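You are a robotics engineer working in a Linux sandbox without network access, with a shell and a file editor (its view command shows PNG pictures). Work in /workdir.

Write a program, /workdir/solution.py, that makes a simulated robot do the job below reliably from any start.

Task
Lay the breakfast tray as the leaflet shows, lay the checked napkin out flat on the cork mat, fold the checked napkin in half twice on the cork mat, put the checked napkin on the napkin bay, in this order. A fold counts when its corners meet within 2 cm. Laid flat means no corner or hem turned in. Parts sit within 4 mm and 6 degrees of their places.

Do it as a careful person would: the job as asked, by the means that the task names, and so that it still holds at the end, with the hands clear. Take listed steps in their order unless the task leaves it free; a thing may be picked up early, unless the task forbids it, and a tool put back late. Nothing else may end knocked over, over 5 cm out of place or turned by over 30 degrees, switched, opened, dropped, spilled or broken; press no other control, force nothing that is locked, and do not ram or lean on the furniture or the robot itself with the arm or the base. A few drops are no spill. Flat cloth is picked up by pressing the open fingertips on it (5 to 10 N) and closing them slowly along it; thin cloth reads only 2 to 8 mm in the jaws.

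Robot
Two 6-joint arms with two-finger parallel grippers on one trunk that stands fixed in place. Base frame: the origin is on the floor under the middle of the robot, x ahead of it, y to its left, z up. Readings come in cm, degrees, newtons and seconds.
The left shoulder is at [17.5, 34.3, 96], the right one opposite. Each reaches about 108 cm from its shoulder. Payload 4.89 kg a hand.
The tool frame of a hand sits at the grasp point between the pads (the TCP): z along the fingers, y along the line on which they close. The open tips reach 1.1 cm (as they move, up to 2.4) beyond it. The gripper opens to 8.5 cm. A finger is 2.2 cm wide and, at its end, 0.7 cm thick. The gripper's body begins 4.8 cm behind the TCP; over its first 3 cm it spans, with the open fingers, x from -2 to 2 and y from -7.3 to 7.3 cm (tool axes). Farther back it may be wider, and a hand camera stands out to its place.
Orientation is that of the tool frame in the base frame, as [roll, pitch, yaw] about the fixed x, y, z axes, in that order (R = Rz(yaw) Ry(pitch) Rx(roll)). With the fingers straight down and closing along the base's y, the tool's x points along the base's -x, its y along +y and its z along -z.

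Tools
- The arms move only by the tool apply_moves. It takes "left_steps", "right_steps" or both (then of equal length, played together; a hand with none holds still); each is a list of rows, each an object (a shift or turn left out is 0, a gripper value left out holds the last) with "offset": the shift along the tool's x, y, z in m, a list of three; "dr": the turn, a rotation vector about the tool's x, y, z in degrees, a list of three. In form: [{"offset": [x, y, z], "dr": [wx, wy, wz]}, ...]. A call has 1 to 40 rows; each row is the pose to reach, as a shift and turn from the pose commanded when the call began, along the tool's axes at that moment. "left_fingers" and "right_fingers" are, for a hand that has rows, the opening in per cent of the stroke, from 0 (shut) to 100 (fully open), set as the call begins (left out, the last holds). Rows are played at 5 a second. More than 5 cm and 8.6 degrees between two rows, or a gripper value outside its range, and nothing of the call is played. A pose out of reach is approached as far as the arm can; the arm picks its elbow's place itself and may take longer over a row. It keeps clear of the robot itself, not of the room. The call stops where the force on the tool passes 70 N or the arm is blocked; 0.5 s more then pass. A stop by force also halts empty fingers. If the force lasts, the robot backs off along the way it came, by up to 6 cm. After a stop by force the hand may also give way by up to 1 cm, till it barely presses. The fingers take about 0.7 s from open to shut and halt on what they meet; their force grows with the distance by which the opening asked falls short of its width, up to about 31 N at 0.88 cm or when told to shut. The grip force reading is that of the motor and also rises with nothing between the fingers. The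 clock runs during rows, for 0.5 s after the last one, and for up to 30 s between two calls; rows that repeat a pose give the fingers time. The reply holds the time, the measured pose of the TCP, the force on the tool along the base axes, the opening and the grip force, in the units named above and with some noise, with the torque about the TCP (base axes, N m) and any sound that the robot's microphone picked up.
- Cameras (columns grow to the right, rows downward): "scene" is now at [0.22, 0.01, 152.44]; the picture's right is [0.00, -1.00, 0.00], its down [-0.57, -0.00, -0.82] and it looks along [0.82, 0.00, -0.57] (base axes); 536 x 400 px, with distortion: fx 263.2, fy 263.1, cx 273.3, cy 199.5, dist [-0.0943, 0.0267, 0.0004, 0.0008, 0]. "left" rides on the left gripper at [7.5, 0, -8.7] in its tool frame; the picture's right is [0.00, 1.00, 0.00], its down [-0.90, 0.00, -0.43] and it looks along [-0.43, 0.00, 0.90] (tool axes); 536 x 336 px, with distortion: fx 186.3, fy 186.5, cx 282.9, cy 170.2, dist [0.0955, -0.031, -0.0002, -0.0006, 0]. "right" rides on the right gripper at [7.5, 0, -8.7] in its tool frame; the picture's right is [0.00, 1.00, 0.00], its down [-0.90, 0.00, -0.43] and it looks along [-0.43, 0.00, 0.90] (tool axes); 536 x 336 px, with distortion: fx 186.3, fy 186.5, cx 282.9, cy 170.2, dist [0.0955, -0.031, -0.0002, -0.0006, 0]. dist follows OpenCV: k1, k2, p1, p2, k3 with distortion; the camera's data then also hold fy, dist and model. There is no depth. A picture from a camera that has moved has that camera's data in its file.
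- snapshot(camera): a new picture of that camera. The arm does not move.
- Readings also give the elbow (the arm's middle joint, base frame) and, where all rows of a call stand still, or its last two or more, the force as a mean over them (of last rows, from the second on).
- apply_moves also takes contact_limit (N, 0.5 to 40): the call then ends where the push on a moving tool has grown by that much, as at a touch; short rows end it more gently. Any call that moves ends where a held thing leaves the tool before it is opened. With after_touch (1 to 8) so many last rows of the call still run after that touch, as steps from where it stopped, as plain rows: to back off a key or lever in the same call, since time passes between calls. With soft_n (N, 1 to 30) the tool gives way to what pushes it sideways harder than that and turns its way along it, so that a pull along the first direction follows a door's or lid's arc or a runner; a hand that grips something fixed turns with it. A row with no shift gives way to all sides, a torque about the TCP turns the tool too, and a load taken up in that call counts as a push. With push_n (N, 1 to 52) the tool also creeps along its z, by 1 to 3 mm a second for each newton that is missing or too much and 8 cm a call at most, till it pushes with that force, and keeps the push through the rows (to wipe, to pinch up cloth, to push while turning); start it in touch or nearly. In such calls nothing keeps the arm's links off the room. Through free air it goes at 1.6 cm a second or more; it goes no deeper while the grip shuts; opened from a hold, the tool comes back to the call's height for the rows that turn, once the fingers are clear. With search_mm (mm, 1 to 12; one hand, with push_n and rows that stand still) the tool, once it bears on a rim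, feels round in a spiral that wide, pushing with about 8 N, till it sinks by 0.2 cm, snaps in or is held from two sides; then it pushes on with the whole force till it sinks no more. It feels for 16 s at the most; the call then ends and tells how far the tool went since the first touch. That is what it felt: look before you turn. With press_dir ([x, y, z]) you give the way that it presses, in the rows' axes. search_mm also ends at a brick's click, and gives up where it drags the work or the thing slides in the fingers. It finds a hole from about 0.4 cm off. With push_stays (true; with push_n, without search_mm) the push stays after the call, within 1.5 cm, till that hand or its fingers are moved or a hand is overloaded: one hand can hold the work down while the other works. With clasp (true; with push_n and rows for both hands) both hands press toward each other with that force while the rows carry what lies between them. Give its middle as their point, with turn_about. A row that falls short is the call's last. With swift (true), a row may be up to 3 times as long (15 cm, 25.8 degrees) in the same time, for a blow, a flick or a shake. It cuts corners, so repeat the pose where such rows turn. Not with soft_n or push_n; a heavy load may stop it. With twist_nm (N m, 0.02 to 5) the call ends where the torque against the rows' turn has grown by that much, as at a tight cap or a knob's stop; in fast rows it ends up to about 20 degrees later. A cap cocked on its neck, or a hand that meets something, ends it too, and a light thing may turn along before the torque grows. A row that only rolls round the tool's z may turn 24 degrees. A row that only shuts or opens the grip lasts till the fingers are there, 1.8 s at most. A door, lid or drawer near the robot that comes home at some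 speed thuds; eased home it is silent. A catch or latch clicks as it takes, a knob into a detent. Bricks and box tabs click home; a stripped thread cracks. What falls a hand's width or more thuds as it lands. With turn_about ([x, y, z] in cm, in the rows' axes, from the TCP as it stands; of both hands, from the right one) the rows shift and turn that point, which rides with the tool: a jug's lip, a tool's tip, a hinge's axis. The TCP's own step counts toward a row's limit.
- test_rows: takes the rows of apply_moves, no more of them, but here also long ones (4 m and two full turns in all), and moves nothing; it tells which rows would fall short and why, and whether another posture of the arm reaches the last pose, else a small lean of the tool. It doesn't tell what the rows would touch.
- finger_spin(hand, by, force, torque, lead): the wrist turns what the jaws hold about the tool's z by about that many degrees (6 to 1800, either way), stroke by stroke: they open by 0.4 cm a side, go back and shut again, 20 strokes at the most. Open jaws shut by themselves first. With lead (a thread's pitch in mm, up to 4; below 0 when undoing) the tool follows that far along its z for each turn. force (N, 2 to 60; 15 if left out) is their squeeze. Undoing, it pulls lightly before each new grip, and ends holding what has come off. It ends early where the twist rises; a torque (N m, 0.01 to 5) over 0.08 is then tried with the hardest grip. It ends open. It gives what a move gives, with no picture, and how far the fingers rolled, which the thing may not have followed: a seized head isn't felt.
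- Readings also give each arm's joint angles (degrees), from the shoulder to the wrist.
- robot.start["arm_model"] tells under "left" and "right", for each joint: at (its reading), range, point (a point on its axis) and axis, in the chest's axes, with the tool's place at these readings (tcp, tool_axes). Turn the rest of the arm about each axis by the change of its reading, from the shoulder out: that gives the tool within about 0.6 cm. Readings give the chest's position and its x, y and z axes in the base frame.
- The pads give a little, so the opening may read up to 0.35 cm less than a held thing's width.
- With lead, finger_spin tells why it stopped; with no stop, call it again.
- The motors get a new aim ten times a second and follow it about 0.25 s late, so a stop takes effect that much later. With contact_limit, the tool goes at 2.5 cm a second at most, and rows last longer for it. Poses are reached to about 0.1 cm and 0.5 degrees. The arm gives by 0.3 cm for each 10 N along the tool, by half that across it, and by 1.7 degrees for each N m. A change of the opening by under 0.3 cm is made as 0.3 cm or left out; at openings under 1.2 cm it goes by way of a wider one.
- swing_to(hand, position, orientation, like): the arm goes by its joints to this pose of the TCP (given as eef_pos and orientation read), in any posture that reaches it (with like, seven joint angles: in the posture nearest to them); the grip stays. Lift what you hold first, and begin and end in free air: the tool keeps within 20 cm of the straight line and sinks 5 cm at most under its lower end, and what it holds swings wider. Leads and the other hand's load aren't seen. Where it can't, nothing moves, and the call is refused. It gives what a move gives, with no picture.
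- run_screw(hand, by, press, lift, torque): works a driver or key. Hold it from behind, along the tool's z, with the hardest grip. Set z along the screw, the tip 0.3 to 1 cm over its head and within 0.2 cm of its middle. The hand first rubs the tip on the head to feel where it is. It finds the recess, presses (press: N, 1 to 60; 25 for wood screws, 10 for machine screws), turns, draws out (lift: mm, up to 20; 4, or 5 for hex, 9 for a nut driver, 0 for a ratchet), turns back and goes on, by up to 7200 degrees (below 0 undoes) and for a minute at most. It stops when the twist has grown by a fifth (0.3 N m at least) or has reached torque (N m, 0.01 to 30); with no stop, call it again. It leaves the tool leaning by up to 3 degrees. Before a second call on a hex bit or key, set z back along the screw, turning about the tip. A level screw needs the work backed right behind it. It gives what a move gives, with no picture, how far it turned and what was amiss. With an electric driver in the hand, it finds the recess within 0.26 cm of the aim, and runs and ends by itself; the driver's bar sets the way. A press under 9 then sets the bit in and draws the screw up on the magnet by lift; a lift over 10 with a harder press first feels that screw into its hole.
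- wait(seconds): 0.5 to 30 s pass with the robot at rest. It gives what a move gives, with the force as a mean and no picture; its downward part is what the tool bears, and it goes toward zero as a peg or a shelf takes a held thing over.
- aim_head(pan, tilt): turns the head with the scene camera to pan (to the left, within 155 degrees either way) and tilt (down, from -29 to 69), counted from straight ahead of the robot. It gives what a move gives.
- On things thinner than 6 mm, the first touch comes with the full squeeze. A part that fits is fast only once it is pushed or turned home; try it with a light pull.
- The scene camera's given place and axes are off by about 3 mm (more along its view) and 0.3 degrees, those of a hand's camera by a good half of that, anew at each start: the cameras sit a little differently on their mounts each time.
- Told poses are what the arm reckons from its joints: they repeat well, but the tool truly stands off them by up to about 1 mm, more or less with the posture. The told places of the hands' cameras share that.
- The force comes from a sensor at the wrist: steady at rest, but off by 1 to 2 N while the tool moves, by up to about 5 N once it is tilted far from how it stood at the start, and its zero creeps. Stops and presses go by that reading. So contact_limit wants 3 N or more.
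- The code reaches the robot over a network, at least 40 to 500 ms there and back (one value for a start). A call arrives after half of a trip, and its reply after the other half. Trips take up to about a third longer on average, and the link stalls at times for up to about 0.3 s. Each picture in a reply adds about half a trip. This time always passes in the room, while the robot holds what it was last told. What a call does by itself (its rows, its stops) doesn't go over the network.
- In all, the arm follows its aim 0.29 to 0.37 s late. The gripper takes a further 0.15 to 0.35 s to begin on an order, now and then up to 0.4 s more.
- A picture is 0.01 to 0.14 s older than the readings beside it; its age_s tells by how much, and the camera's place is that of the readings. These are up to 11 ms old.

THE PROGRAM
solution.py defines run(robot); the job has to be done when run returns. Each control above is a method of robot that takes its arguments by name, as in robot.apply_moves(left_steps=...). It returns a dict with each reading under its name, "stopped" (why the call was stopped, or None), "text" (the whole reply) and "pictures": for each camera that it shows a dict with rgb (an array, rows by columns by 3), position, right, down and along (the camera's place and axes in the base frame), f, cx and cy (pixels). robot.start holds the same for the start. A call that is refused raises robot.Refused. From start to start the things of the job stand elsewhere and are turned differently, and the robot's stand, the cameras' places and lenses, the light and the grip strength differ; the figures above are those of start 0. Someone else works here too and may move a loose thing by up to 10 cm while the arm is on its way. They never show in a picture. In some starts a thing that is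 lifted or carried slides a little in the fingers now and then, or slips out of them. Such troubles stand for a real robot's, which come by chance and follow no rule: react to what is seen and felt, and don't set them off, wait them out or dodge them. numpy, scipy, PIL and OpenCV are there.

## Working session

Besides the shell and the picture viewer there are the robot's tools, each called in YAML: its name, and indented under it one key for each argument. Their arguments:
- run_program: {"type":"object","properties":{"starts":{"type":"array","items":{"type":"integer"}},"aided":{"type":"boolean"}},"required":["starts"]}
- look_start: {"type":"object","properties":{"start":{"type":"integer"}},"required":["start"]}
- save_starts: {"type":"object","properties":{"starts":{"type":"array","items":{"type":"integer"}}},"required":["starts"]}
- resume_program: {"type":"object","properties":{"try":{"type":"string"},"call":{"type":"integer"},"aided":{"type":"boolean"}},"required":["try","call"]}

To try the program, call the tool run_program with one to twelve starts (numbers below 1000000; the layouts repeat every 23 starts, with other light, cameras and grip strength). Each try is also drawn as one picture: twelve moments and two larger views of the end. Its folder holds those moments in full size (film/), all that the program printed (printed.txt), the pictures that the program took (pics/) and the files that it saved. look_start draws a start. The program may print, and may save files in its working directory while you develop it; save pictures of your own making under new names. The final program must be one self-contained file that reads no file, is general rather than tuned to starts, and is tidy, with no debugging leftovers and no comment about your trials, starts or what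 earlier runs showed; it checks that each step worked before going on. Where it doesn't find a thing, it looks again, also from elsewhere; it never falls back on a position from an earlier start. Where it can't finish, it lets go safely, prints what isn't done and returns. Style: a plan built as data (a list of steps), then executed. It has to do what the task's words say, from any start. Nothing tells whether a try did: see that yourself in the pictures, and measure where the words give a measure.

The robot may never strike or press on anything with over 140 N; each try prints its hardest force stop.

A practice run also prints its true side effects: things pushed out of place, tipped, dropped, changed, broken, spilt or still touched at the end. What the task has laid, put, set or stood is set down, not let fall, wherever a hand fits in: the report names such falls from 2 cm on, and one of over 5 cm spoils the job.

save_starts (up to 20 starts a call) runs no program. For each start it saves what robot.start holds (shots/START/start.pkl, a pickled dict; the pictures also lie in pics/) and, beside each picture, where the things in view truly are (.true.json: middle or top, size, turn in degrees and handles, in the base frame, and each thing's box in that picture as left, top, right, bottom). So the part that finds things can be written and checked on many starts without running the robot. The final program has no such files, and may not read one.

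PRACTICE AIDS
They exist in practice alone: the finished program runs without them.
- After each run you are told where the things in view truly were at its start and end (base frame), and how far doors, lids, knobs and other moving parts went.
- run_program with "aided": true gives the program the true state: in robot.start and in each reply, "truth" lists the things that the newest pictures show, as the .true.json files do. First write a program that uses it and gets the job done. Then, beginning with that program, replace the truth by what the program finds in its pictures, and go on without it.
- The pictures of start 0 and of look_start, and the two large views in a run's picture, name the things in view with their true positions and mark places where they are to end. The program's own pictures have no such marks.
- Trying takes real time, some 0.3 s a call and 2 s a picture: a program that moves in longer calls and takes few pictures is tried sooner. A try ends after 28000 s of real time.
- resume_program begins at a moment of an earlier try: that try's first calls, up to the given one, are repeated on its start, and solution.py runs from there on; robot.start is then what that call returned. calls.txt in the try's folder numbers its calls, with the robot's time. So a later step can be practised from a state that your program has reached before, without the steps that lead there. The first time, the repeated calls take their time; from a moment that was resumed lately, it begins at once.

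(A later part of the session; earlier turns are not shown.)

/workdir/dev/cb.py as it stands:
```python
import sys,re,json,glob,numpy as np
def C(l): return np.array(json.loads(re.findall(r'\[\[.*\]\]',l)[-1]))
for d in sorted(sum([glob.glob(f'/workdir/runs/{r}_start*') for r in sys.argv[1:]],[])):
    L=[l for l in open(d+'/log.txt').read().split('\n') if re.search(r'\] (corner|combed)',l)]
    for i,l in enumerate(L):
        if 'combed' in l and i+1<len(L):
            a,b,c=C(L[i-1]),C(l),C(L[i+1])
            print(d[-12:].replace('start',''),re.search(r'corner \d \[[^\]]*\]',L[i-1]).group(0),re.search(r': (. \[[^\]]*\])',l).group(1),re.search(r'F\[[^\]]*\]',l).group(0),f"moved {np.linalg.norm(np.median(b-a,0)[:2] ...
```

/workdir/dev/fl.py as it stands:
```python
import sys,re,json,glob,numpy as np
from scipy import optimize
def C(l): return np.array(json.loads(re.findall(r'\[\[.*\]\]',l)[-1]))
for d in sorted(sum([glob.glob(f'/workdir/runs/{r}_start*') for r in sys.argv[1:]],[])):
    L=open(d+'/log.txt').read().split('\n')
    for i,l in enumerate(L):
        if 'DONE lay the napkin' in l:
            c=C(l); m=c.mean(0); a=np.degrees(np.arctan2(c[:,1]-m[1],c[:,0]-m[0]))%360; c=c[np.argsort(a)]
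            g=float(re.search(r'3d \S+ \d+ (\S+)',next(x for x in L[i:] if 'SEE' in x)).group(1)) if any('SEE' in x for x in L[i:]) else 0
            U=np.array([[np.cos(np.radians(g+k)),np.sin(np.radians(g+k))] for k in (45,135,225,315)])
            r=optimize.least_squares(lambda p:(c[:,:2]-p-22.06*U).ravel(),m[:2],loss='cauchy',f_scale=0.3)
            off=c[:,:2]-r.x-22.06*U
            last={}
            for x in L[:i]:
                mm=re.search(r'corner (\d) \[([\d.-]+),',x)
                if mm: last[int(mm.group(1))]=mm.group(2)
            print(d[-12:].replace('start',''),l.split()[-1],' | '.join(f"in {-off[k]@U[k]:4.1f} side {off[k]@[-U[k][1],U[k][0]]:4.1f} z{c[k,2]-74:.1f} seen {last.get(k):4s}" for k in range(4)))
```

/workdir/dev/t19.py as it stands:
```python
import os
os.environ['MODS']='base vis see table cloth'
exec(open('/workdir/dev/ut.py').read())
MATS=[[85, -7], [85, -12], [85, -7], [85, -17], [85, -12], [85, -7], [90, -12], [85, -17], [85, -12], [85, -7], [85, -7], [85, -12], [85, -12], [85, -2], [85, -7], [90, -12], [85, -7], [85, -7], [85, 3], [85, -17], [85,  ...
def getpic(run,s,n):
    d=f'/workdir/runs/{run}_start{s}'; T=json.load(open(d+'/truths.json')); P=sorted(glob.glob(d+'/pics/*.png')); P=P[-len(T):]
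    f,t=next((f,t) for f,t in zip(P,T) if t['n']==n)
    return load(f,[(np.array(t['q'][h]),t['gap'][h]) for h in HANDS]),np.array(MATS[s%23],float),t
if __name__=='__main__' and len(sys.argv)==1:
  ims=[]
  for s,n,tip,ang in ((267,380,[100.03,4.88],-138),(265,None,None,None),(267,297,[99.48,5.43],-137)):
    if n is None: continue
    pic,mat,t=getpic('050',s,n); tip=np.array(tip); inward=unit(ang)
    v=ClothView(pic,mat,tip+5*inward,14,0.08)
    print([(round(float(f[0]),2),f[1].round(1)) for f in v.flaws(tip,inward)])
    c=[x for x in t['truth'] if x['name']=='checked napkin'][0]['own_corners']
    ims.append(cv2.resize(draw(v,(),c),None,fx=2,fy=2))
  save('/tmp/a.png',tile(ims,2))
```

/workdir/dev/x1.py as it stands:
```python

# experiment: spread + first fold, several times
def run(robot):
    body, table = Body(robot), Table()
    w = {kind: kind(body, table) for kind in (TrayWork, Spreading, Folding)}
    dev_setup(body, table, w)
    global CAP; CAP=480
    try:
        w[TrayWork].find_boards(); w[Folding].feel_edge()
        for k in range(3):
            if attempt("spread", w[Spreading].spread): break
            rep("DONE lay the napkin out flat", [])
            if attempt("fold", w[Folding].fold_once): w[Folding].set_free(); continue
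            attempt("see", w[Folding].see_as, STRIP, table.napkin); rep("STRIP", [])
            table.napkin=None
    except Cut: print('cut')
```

```bash
cd /workdir/dev; python3 f1.py 051 | cut -c1-150; for d in ../runs/051_start*; do echo -n "$(basename $d | cut -c10-): "; grep -oE 'survey [0-9]+|TROUBLE.*|STRIP|DONE' $d/log.txt | tr '\n' ' ' | sed 's/survey //g' | cut -c1-300; echo; done
```

```text
051_276 l near 15.8 z0.1 far 15.3 z1.1 | drawn 1.5 1.4 | lean 0,0 F -2.3,7.8 -0.2 g 0.2  8.8 | miss  0.0,-0.1 z0.6 | grain -0.3 0.7 0.2
051_276 r near 15.4 z0.1 far 15.4 z1.0 | drawn 1.3 1.5 | lean 0,-0 F -1.9,7.7  0.3 g 0.2 17.4 | miss  0.4, 0.0 z0.2 | grain -0.3 0.2 0.7
051_277 l near 15.7 z0.1 far 15.1 z1.1 | drawn 1.5 1.5 | lean 0,0 F -1.8,7.3 -0.1 g 0.2 36.1 | miss  0.3, 0.0 z0.6 | grain 0.5 0.2 0.2
051_277 r near 15.3 z0.9 far 15.4 z0.6 | drawn 1.5 1.2 | lean 0,-0 F -1.7,9.8  1.3 g 0.2 35.2 | miss  0.6, 0.7 z1.1 | grain 0.5 0.2 0.2
051_278 l near 15.3 z0.1 far 16.0 z0.2 | drawn 1.5 1.5 | lean -0,0 F -1.1,8.7  1.1 g 0.21 24.3 | miss  0.5, 0.1 z0.2 | grain -0.5 0.2 -0.3
051_278 r near 15.6 z0.1 far 15.1 z1.0 | drawn 1.4 1.5 | lean 0,-0 F -1.1,8.4 -0.9 g 0.15 38.0 | miss  0.1,-0.3 z0.5 | grain -0.5 -0.3 0.2
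051_279 l near 15.8 z0.1 far 14.4 z1.4 | drawn 1.5 1.9 | lean 0,-4 F  0.4,7.7  1.5 g 0.2 22.3 | miss -0.1,-0.2 z0.4 | grain -0.8 0.4 -0.1
051_279 r near 15.3 z0.1 far 15.3 z0.5 | drawn 1.6 1.1 | lean 0,-0 F -2.2,9.1  0.0 g 0.2  6.6 | miss  0.3,-0.1 z0.2 | grain -0.8 -0.1 0.4
051_280 l near 15.5 z0.5 far 15.7 z0.1 | drawn 1.3 1.5 | lean 0,-0 F -1.1,7.4 -0.3 g 0.2 30.4 | miss -0.1,-0.8 z0.7 | grain 0.1 0.6 0.2
051_280 r near 15.3 z0.3 far 15.6 z1.0 | drawn 1.3 1.6 | lean -0,-0 F -1.9,9.1 -1.3 g 0.2 30.5 | miss  0.5,-0.5 z0.6 | grain 0.1 0.2 0.6
051_282 l near 15.5 z0.1 far 15.6 z0.1 | drawn 0.9 1.9 | lean -0,-8 F -1.4,6.5  0.2 g 0.17 38.6 | miss -0.7,-0.1 z0.4 | grain 0.3 -0. 0.1
051_282 r near 15.8 z0.1 far 14.8 z1.6 | drawn 1.5 1.4 | lean 0,0 F  0.3,6.8  0.3 g 0.2 38.8 | miss  0.1,-0.2 z0.7 | grain 0.3 0.1 -0.
051_283 l near 15.6 z0.1 far 15.2 z1.1 | drawn 1.4 1.6 | lean 0,-0 F -1.3,7.1 -1.4 g 0.17 38.1 | miss  0.0,-0.2 z0.7 | grain 0.2 0.7 0.1
051_283 r near 15.2 z0.1 far 15.6 z0.5 | drawn 1.3 1.6 | lean 0,-0 F -1.2,6.6  0.1 g 0.17 37.7 | miss  0.4,-0.4 z0.1 | grain 0.2 0.1 0.7
051_284 l near 15.5 z0.1 far 15.5 z0.5 | drawn 1.3 1.3 | lean 0,-0 F -1.3,8.8 -1.4 g 0.2  5.1 | miss -0.2,-0.8 z0.2 | grain 1.2 0.7 0.1
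051_284 r near 15.6 z1.0 far 14.9 z1.2 | drawn 1.5 1.4 | lean 0,0 F -2.1,8.1  0.4 g 0.2 12.2 | miss  0.3, 0.2 z1.3 | grain 1.2 0.1 0.7
051_285 l near 15.6 z0.1 far 14.7 z0.9 | drawn 1.2 1.1 | lean 0,0 F -0.6,7.4  1.4 g 0.21  7.7 | miss  0.1, 0.5 z0.1 | grain 0.2 1. -0.2
051_285 r near 16.1 z0.1 far 14.5 z1.5 | drawn 1.6 0.9 | lean -0,-0 F -0.3,8.5 -0.7 g 0.21 21.0 | miss -0.5, 0.4 z1.0 | grain 0.2 -0.2 1.
051_286 l near 15.3 z0.1 far 15.5 z0.7 | drawn 1.4 1.4 | lean 0,0 F -0.2,7.8 -0.6 g 0.2 15.9 | miss  0.4,-0.1 z0.3 | grain 0.1 0. 0.
051_286 r near 15.7 z0.3 far 15.5 z0.1 | drawn 1.3 1.5 | lean 0,0 F -0.1,7.8 -0.4 g 0.2  8.3 | miss -0.4,-0.4 z0.3 | grain 0.1 0. 0.
051_287 l near 15.8 z0.1 far 15.1 z1.2 | drawn 1.6 1.4 | lean 0,-0 F -1.7,8.6  0.9 g 0.21 29.8 | miss  0.3, 0.1 z0.5 | grain 0.0 0.6 -0.2
051_287 r near 15.4 z0.1 far 15.3 z1.0 | drawn 1.5 1.4 | lean -0,-0 F -1.3,7.5  2.3 g 0.24  5.9 | miss  0.2, 0.3 z0.2 | grain 0.0 -0.2 0.6
051_287 l near 15.9 z0.1 far 14.4 z1.0 | drawn 1.6 1.1 | lean 0,-0 F -1.5,8.0 -1.2 g 0.21 10.4 | miss -0.3, 0.5 z0.8 | grain -0.2 0.9 0.2
051_287 r near 15.1 z0.1 far 14.9 z0.3 | drawn 1.3 1.1 | lean 0,-0 F -1.8,7.3  0.4 g 0.21 29.9 | miss  0.2, 0.7 z0.2 | grain -0.2 0.2 0.9
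276: 187 743 960 DONE STRIP 488 480 469 494 

277: 165 778 959 DONE STRIP 479 561 381 

278: 198 441 956 DONE STRIP 473 476 TROUBLE no corner of the napkin is within reach 330 298 

279: 190 765 948 DONE STRIP 470 479 491 484 TROUBLE stopped in row 6 (right hand): the held thing left the tool; the commanded pose is now the measured one 

280: 251 796 968 DONE STRIP 486 500 645 

281: 203 623 819 925 959 968 946 969 959 

282: 199 971 DONE STRIP 486 486 563 967 800 

283: 185 790 985 DONE STRIP 489 572 700 645 

284: 251 719 962 DONE STRIP 483 497 698 977 DONE 

285: 178 952 DONE STRIP 485 500 415 879 967 

286: 174 728 TROUBLE the napkin is not in the fingers 335 683 973 DONE STRIP 480 483 633 

287: 177 749 979 DONE STRIP 488 499 977 DONE STRIP 492 497 
```

```bash
cd /workdir/dev; ls; wc -l base.py vis.py see.py ex.py dv.py table.py tray.py cloth.py fold.py plan.py dw.py; cat full.sh
```

```text
base.py
base_old.py
bk050_cloth.py
bk050_fold.py
bk050_plan.py
bk050_see.py
bk050_tray.py
bk050_vis.py
cb.py
cloth.py
cloth_old.py
cloth_old2.py
cloth_old3.py
cloth_old4.py
dv.py
dw.py
e1.py
e10.py
e11.py
e12.py
e13.py
e14.py
e15.py
e16.py
e17.py
e18.py
e19.py
e2.py
e20.py
e21.py
e22.py
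e23.py
e24.py
e25.py
e26.py
e27.py
e28.py
e29.py
e3.py
e30.py
e31.py
e32.py
e33.py
e4.py
e40.py
e5.py
e6.py
e7.py
e8.py
e9.py
ex.py
f1.py
fl.py
fold.py
fold_old.py
fold_old2.py
fold_old3.py
fold_old4.py
fold_old5.py
fold_old6.py
fold_old7.py
full.sh
kin.py
lg.sh
mk.sh
pk.py
plan.py
rel.py
rel2.py
see.py
see_old.py
see_old2.py
setup.py
sheet.py
sm.sh
t1.py
t10.py
t11.py
t12.py
t12b.py
t13.py
t14.py
t15.py
t16.py
t17.py
t18.py
t19.py
t2.py
t20.py
t21.py
t3.py
t4.py
t5.py
t6.py
t7.py
t8.py
t9.py
table.py
table_old.py
tray.py
tray_old.py
tray_old2.py
ut.py
viewrun.py
vis.py
x1.py
zoom.py
  294 base.py
  195 vis.py
  212 see.py
   40 ex.py
   18 dv.py
   42 table.py
  293 tray.py
  366 cloth.py
  241 fold.py
   62 plan.py
    5 dw.py
 1768 total
#!/bin/bash
cd /workdir/dev; ./mk.sh base.py vis.py see.py ex.py dv.py table.py tray.py cloth.py fold.py plan.py dw.py
```

```bash
cd /workdir/dev; cat base.py plan.py dv.py dw.py
```

```text
from dataclasses import dataclass
from functools import cached_property
from itertools import product

import numpy as np
import cv2
from scipy import ndimage, optimize
from scipy.spatial.transform import Rotation as Rot

# Lengths are in cm, angles in degrees, places in the base frame.
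HANDS = ("left", "right")
SIDE = {"left": 1.0, "right": -1.0}
UP = np.array([0.0, 0.0, 1.0])
ARM_BASE, ARM_OFFSET, WRIST_LINK, HAND_LINK, ARM_REACH = np.array([6.0, 42.0, 96.0]), 13.4, 10.0, 24.2, 80.3
UPPER_ARM, FOREARM = 42.5, 39.2
STROKE, CAMERA = 8.5, np.array([7.5, 0.0, -8.7])
FINGERS_DOWN = np.diag([-1.0, 1.0, -1.0])


class Trouble(Exception):
    """A step did not work."""


class Undone(Trouble):
    """What an earlier step should have left is not there."""


# ---------------------------------------------------------------- geometry

def unit(deg):
    return np.stack([np.cos(np.radians(deg)), np.sin(np.radians(deg))], -1)


def heading(v):
    return float(np.degrees(np.arctan2(v[1], v[0])))


def wrap(angle, about=0.0, period=360.0):
    return (angle - about + period / 2) % period - period / 2 + about


def length(v):
    return np.linalg.norm(v, axis=-1)


def ramp(v, lo, hi):
    return np.clip((v - lo) / (hi - lo), 0, 1)


def circle(radius, z=0.0, count=48):
    return np.c_[radius * unit(np.arange(count) * 360 / count), np.full(count, z)]


def grid(half, step):
    """Level offsets that fill a rectangle."""
    x, y = (np.arange(-h, h + 1e-6, step) for h in np.broadcast_to(half, 2))
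    return np.stack(np.meshgrid(x, y, [0.0], indexing="ij"), -1)[:, :, 0]


def pose(place, yaw=0.0, lean=(0.0, 0.0)):
    """A pose is [x, y, z, yaw, lean x, lean y]: fingers down, turned by yaw, then tipped toward lean."""
    return np.r_[place, yaw, lean].astype(float)


def axes(q):
    return (Rot.from_rotvec([q[5], -q[4], 0], degrees=True) * Rot.from_euler("z", q[3], degrees=True)).as_matrix() @ FINGERS_DOWN


def posed(place, r, near_yaw):
    """The pose whose tool has the axes r."""
    lean = np.degrees(np.arccos(np.clip(-r[2, 2], -1, 1))) * unit(heading(r[:, 2]))
    turn = axes(pose(np.zeros(3), 0, lean)).T @ r
    return pose(place, wrap(-heading(turn[:, 0]), near_yaw), lean)


def moved(q, by):
    return q + np.r_[by, np.zeros(6 - len(by))]


def radial(hand, p):
    """Heading from an arm's base to a point."""
    return heading([p[0] - ARM_BASE[0], p[1] - SIDE[hand] * ARM_BASE[1]])


def reaches(hand, q, limit=ARM_REACH):
    z = axes(q)[:, 2]
    wrist = q[:3] - HAND_LINK * z - ARM_BASE * [1, SIDE[hand], 1]
    pan = heading(wrist) + SIDE[hand] * np.degrees(np.arcsin(min(1.0, ARM_OFFSET / length(wrist[:2]))))
    across = np.r_[unit(pan + 90), 0]
    link = np.cross(z, across)
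    wrist = wrist - WRIST_LINK * link / length(link)
    wrist, link = (np.array([v[:2] @ unit(pan), v[2]]) for v in (wrist, link))
    stretch = length(wrist)
    bend = np.degrees(np.arccos(min(1.0, (FOREARM ** 2 + stretch ** 2 - UPPER_ARM ** 2) / (2 * FOREARM * stretch))))
    return stretch < limit and abs(q[3] - pan) < 165 and bend - heading(wrist) + heading(link) < 180


def leaning(hand, place, yaw, level_tips, most=70):
    """The most upright pose that the arm reaches there, or None; level_tips keeps both tips at one height."""
    way = radial(hand, place)
    if level_tips:
        way = wrap(yaw, way, 180)
    poses = (pose(place, yaw, tilt * unit(way)) for tilt in np.arange(0, most + 1, 2.0))
    return next((q for q in poses if reaches(hand, q)), None)


def tip_reach(gap):
    """How far the fingertips stand out beyond the TCP."""
    return 2.4 - 1.3 * (gap / STROKE) ** 2.5


def hand_points(q, gap):
    """Points on the faces of the fingers, the gripper's body and its camera that can meet something below."""
    g, tip = gap / 2, tip_reach(gap)
    finger = [(1.1, g, tip), (1.1, g + 0.8, tip), (1.1, g + 1.4, tip - 1.8), (1.3, g + 1.7, tip - 3.2),
              (1.9, g + 2.8, tip - 4.2), (2.0, 4.8 + 0.6 * g, -4.8), (3.6, 2.0, -5.2)]
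    points = [(sx * x, sy * y, z) for x, y, z in finger for sx in (-1, 0, 1) for sy in (-1, 1)]
    points += [(x, y, z) for x, z in ((5.5, -7.3), (8.0, -7.3), (10.0, -8.5), (10.0, -12.0)) for y in (-2.6, 0, 2.6)]
    return q[:3] + np.array(points) @ axes(q).T


# ---------------------------------------------------------------- cameras

class Picture:
    def __init__(self, data, hands=()):
        self.rgb = np.ascontiguousarray(data["rgb"], np.uint8)
        self.pos = np.array(data["position"], float)
        u, _, vt = np.linalg.svd(np.array([data["right"], data["down"], data["along"]], float))
        self.R = u @ vt
        self.K = np.array([[data["f"], 0, data["cx"]], [0, data.get("fy", data["f"]), data["cy"]], [0, 0, 1.0]])
        self.dist = np.array(data.get("dist", np.zeros(5)), float)
        self.free = np.zeros(self.rgb.shape[:2], np.uint8)
        self.free[2:-2, 2:-2] = 1
        for q, gap in hands:
            self.blank_hand(q[:3], axes(q), gap)

    def project(self, points):
        c = (np.asarray(points, float) - self.pos) @ self.R.T
        x, y = (c[..., k] / np.maximum(c[..., 2], 1e-3) for k in (0, 1))
        r2 = x * x + y * y
        k1, k2, p1, p2, k3 = self.dist
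        gain = 1 + r2 * (k1 + r2 * (k2 + r2 * k3))
        u = x * gain + 2 * p1 * x * y + p2 * (r2 + 2 * x * x)
        v = y * gain + p1 * (r2 + 2 * y * y) + 2 * p2 * x * y
        pixels = np.stack([u * self.K[0, 0] + self.K[0, 2], v * self.K[1, 1] + self.K[1, 2]], -1)
        pixels[r2 > 3.0] = -1e3
        return pixels

    def sample(self, layer, pixels, nearest=False):
        """A layer's values at pixels of any shape; 0 outside the picture."""
        flat = pixels.reshape(-1, 2).astype(np.float32)
        flat = np.pad(flat, ((0, -len(flat) % 1000), (0, 0))).reshape(-1, 1000, 2)
        values = cv2.remap(layer, flat, None, cv2.INTER_NEAREST if nearest else cv2.INTER_LINEAR)
        return values.reshape(-1, *layer.shape[2:])[:pixels[..., 0].size].reshape(*pixels.shape[:-1], *layer.shape[2:])

    def shows(self, pixels):
        return self.sample(self.free, pixels, True) > 0

    @cached_property
    def log(self):
        return cv2.GaussianBlur(np.log(self.rgb.astype(np.float32) + 8), (0, 0), 0.6)

    @cached_property
    def tint(self):
        """Redness, yellowness and brightness, each counted from those of the green table top."""
        tint = np.dstack([self.log[..., 0] - self.log[..., 1], self.log[..., 1] - self.log[..., 2], self.log.mean(-1)])
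        table = (tint[..., 0] < -0.03) & (tint[..., 1] > 0.06) & (tint[..., 2] > 3.9) & (self.free > 0)
        return tint - (np.median(tint[table], 0) if table.sum() > 300 else np.float32([-0.15, 0.22, 4.7]))

    def blank_hand(self, p, r, gap):
        """Marks the pixels that a gripper covers."""
        def block(*levels):
            return np.array([[s * x, y, z] for x, y0, y1, z in levels for s in (-1, 1) for y in (y0, y1)])
        g, tip = gap / 2, tip_reach(gap) + 0.2
        finger = [block((1.3, g - 0.2, g + 1.0, tip), (1.4, g - 0.2, g + 2.0, tip - 4.0)),
                  block((2.1, g + 0.2, g + 3.2, tip - 3.6), (2.1, 0.6, 5.0 + 0.6 * g, -6.5), (2.1, 0.6, 5.5, -9.0))]
        blocks = finger + [f * [1, -1, 1] for f in finger] + [block((3.6, -4.5, 4.5, -5.2), (4.0, -4.5, 4.5, -9.0))]
        if length(self.pos - p - r @ CAMERA) > 1.5:
            blocks.append(block((7.5, -5, 5, -7.0), (7.5, -5, 5, -30.0)) + [2.5, 0, 0])
        mix = np.linspace(0, 1, 7)[:, None, None, None]
        for b in blocks:
            pixels = self.project(p + (b[:, None] * mix + b[None] * (1 - mix)).reshape(-1, 3) @ r.T)
            pixels = pixels[pixels[:, 0] > -999]
            if len(pixels) > 2:
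                cv2.fillConvexPoly(self.free, cv2.convexHull(pixels.astype(np.int32)), 0)


# ---------------------------------------------------------------- motion

class Body:
    """The robot, moved by poses in the base frame."""

    def __init__(self, robot):
        self.robot, self.last = robot, dict(robot.start)
        self.yaw = {hand: 0.0 for hand in HANDS}
        self.mount_error = {hand: np.zeros(6) for hand in HANDS}

    def call(self, control, **args):
        try:
            self.last.update(getattr(self.robot, control)(**args))
        except self.robot.Refused as refusal:
            raise Trouble(f"{control} was refused: {refusal}") from None

    def at(self, hand):
        r = Rot.from_euler("xyz", self.last[hand + "_orientation"], degrees=True).as_matrix()
        q = posed(self.last[hand + "_eef_pos"], r, self.yaw[hand])
        self.yaw[hand] = q[3]
        return q

    def gap(self, hand):
        return self.last[hand + "_finger_gap"]

    def force(self, hand):
        return np.array(self.last[hand + "_ft_force"], float)

    def snap(self, camera):
        self.call("snapshot", camera=camera)
        pic = Picture(self.last["pictures"][camera], [(self.at(h), self.gap(h)) for h in HANDS])
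        if camera in HANDS:
            shift, turn = self.mount_error[camera].reshape(2, 3) @ axes(self.at(camera)).T
            pic.pos, pic.R = pic.pos + shift, Rot.from_rotvec(turn).apply(pic.R)
        return pic

    def play(self, rows, gaps=None, **options):
        """Plays up to 40 poses for each hand in rows."""
        for hand, poses in rows.items():
            q0 = self.at(hand)
            r0 = axes(q0)
            options[hand + "_steps"] = [
                {"offset": (r0.T @ (q[:3] - q0[:3]) / 100).tolist(),
                 "dr": Rot.from_matrix(r0.T @ axes(q)).as_rotvec(degrees=True).tolist()} for q in poses]
            if gaps and hand in gaps:
                options[hand + "_fingers"] = float(np.clip(100 * gaps[hand] / STROKE, 0, 100))
            self.yaw[hand] = (q0[3] + poses[-1][3]) / 2
        self.call("apply_moves", **options)
        return self.last["stopped"]

    def go(self, ways, gaps=None, step=4.5, rest=0, **options):
        """Moves hands together through their lists of poses; returns why the move was stopped, or None."""
        ways = {h: np.atleast_2d(w) for h, w in ways.items()}
        rows = {h: [self.at(h)] for h in ways}
        for leg in range(max(len(w) for w in ways.values())):
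            ends = {h: (rows[h][-1], w[min(leg, len(w) - 1)]) for h, w in ways.items()}
            n = int(np.ceil(max(max(length(b[:3] - a[:3]) / step, length(b[3:] - a[3:]) / 7.5, 1e-3)
                                for a, b in ends.values())))
            for h, (a, b) in ends.items():
                rows[h] += [a + (b - a) * k / n for k in range(1, n + 1)]
        rows = {h: r[1:] + r[-1:] * rest for h, r in rows.items()}
        for first in range(0, len(next(iter(rows.values()))), 38):
            part = {h: r[first:first + 38] for h, r in rows.items()}
            if self.play(part, gaps if first == 0 else None, **options):
                return self.last["stopped"]
            if "push_n" not in options and any(length(self.at(h)[:3] - r[-1][:3]) > 0.9 for h, r in part.items()):
                return "the arm fell short"
        return None

    def move(self, ways, gaps=None, **options):
        """Like go, for moves that nothing should stop."""
        stop = self.go(ways, gaps, **options)
        if stop:
            raise Trouble(stop)

    def stay(self, hands, gap=None, rows=2, **options):
        gaps = None if gap is None else {h: gap for h in hands}
        return self.play({h: [self.at(h)] * rows for h in hands}, gaps, **options)

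    def raise_to(self, hands, z):
        low = {h: moved(self.at(h), (z - self.at(h)[2]) * UP) for h in hands if self.at(h)[2] < z - 0.5}
        return self.go({h: within_reach(h, q) for h, q in low.items()}) if low else None

    def park(self):
        """Takes both hands up and away from the table."""
        self.raise_to(HANDS, 92)
        self.move({h: pose([42, 62 * SIDE[h], 104]) for h in HANDS})


def within_reach(hand, q):
    """The pose, leaned more or less if the arm needs that."""
    way = unit(radial(hand, q))
    for extra in sorted(range(-30, 60, 2), key=abs):
        if reaches(hand, q + np.r_[0, 0, 0, 0, extra * way]):
            return q + np.r_[0, 0, 0, 0, extra * way]
    raise Trouble(f"the {hand} arm does not reach {q[:3].round()}")


def view_pose(hand, target, distance, yaw=None, least=-10):
    """A pose from which the hand's camera sees the target clear of the fingers, from as steeply as it can."""
    yaw = 0.7 * radial(hand, target) if yaw is None else yaw
    for tilt in np.arange(least, 50, 2.0):
        q = pose(target, yaw, tilt * unit(yaw))
        q[:3] -= distance * axes(pose(target, yaw, (tilt + 9.5) * unit(yaw)))[:, 2] + axes(q) @ CAMERA
        if reaches(hand, q):
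            break
    return q


# ---------------------------------------------------------------- the plan

@dataclass(eq=False)
class Step:
    what: str
    worker: type
    action: callable
    args: tuple = ()
    tries: int = 3              # in a row
    back_to: "Step" = None      # where to go on if the step's work is undone, or its tries are used up


LEAFLET = [(SALT, "far right"), (GLASS, "far left"), (POT, "near right"), (CUP, "near left"), (LID, POT), (EGG, CUP)]
SPREAD = Step("lay the napkin out flat", Spreading, Spreading.spread, tries=2)
PLAN = [
    Step("find the tray, the mat and the parts", TrayWork, TrayWork.find_tray),
    *(Step(f"lay the {part.name} on the tray", TrayWork, TrayWork.lay, (part, place), tries=6) for part, place in LEAFLET),
    Step("feel for the table's edge", Folding, Folding.feel_edge),
    SPREAD,
    Step("fold the napkin in half", Folding, Folding.fold_once, back_to=SPREAD),
    Step("turn the folded napkin", Folding, Folding.turn_strip, back_to=SPREAD),
    Step("fold the napkin in half again", Folding, Folding.fold_again, back_to=SPREAD),
    Step("look where the tray stands", TrayWork, TrayWork.find_boards),
    Step("put the napkin on the napkin bay", Folding, Folding.carry_to_bay, back_to=SPREAD),
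    Step("check the napkin in the bay", Folding, Folding.check_bay, back_to=SPREAD),
]
FRESH_STARTS = 3


def attempt(what, action, *args):
    """Runs an action; returns what went wrong, or None."""
    try:
        action(*args)
    except Exception as mishap:
        print(f"{what}: {mishap}")
        log("TROUBLE", what, str(mishap) if isinstance(mishap, Trouble) else traceback.format_exc())
        return mishap


def run(robot):
    body, table = Body(robot), Table()
    workers = {kind: kind(body, table) for kind in (TrayWork, Spreading, Folding)}
    dev_setup(body, table, workers)
    index = failures = restarts = 0
    index = dev_first(index)
    while index < len(PLAN):
        step = PLAN[index]
        mishap = attempt(step.what, step.action, workers[step.worker], *step.args)
        if mishap is None:
            rep(f"DONE {step.what}", [])
            index, failures = index + 1, 0
            continue
        attempt("let go", workers[step.worker].set_free)
        failures += 1
        if isinstance(mishap, Undone) or failures == step.tries:
            if step.back_to is None or restarts == FRESH_STARTS:
                break
            index, failures, restarts = PLAN.index(step.back_to), 0, restarts + 1
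    attempt("clear the hands", body.park)
    print("Not done: " + "; ".join(step.what for step in PLAN[index:]) if index < len(PLAN) else "The job is done.")

import os,re
RUN_NO,START_NO=map(int,re.search(r'(\d+)_start(\d+)',os.getcwd()).groups())
def truth_corners(b): return np.array(b.T['checked napkin']['own_corners']) if 'checked napkin' in b.T else np.zeros((4,3))
def misfit(b):
    c=truth_corners(b); d=c[:,None]-c[None]
    return f"planar {length(d[...,:2]).max():.1f} 3d {length(d).max():.1f}"
def dev_first(i): return i
def dev_setup(b,t,w):
    global FRESH_STARTS
    FRESH_STARTS=1
    c0=b.call
    def call(c,**a):
        if b.last.get('t',0)>CAP and not OUT: OUT.append(1); log('OUT OF TIME'); raise Cut()
        return c0(c,**a)
    b.call=call
CAP=900; OUT=[]
class Cut(BaseException): pass

_run=run
def run(robot):
    try: _run(robot)
    except Cut: print('cut')
```

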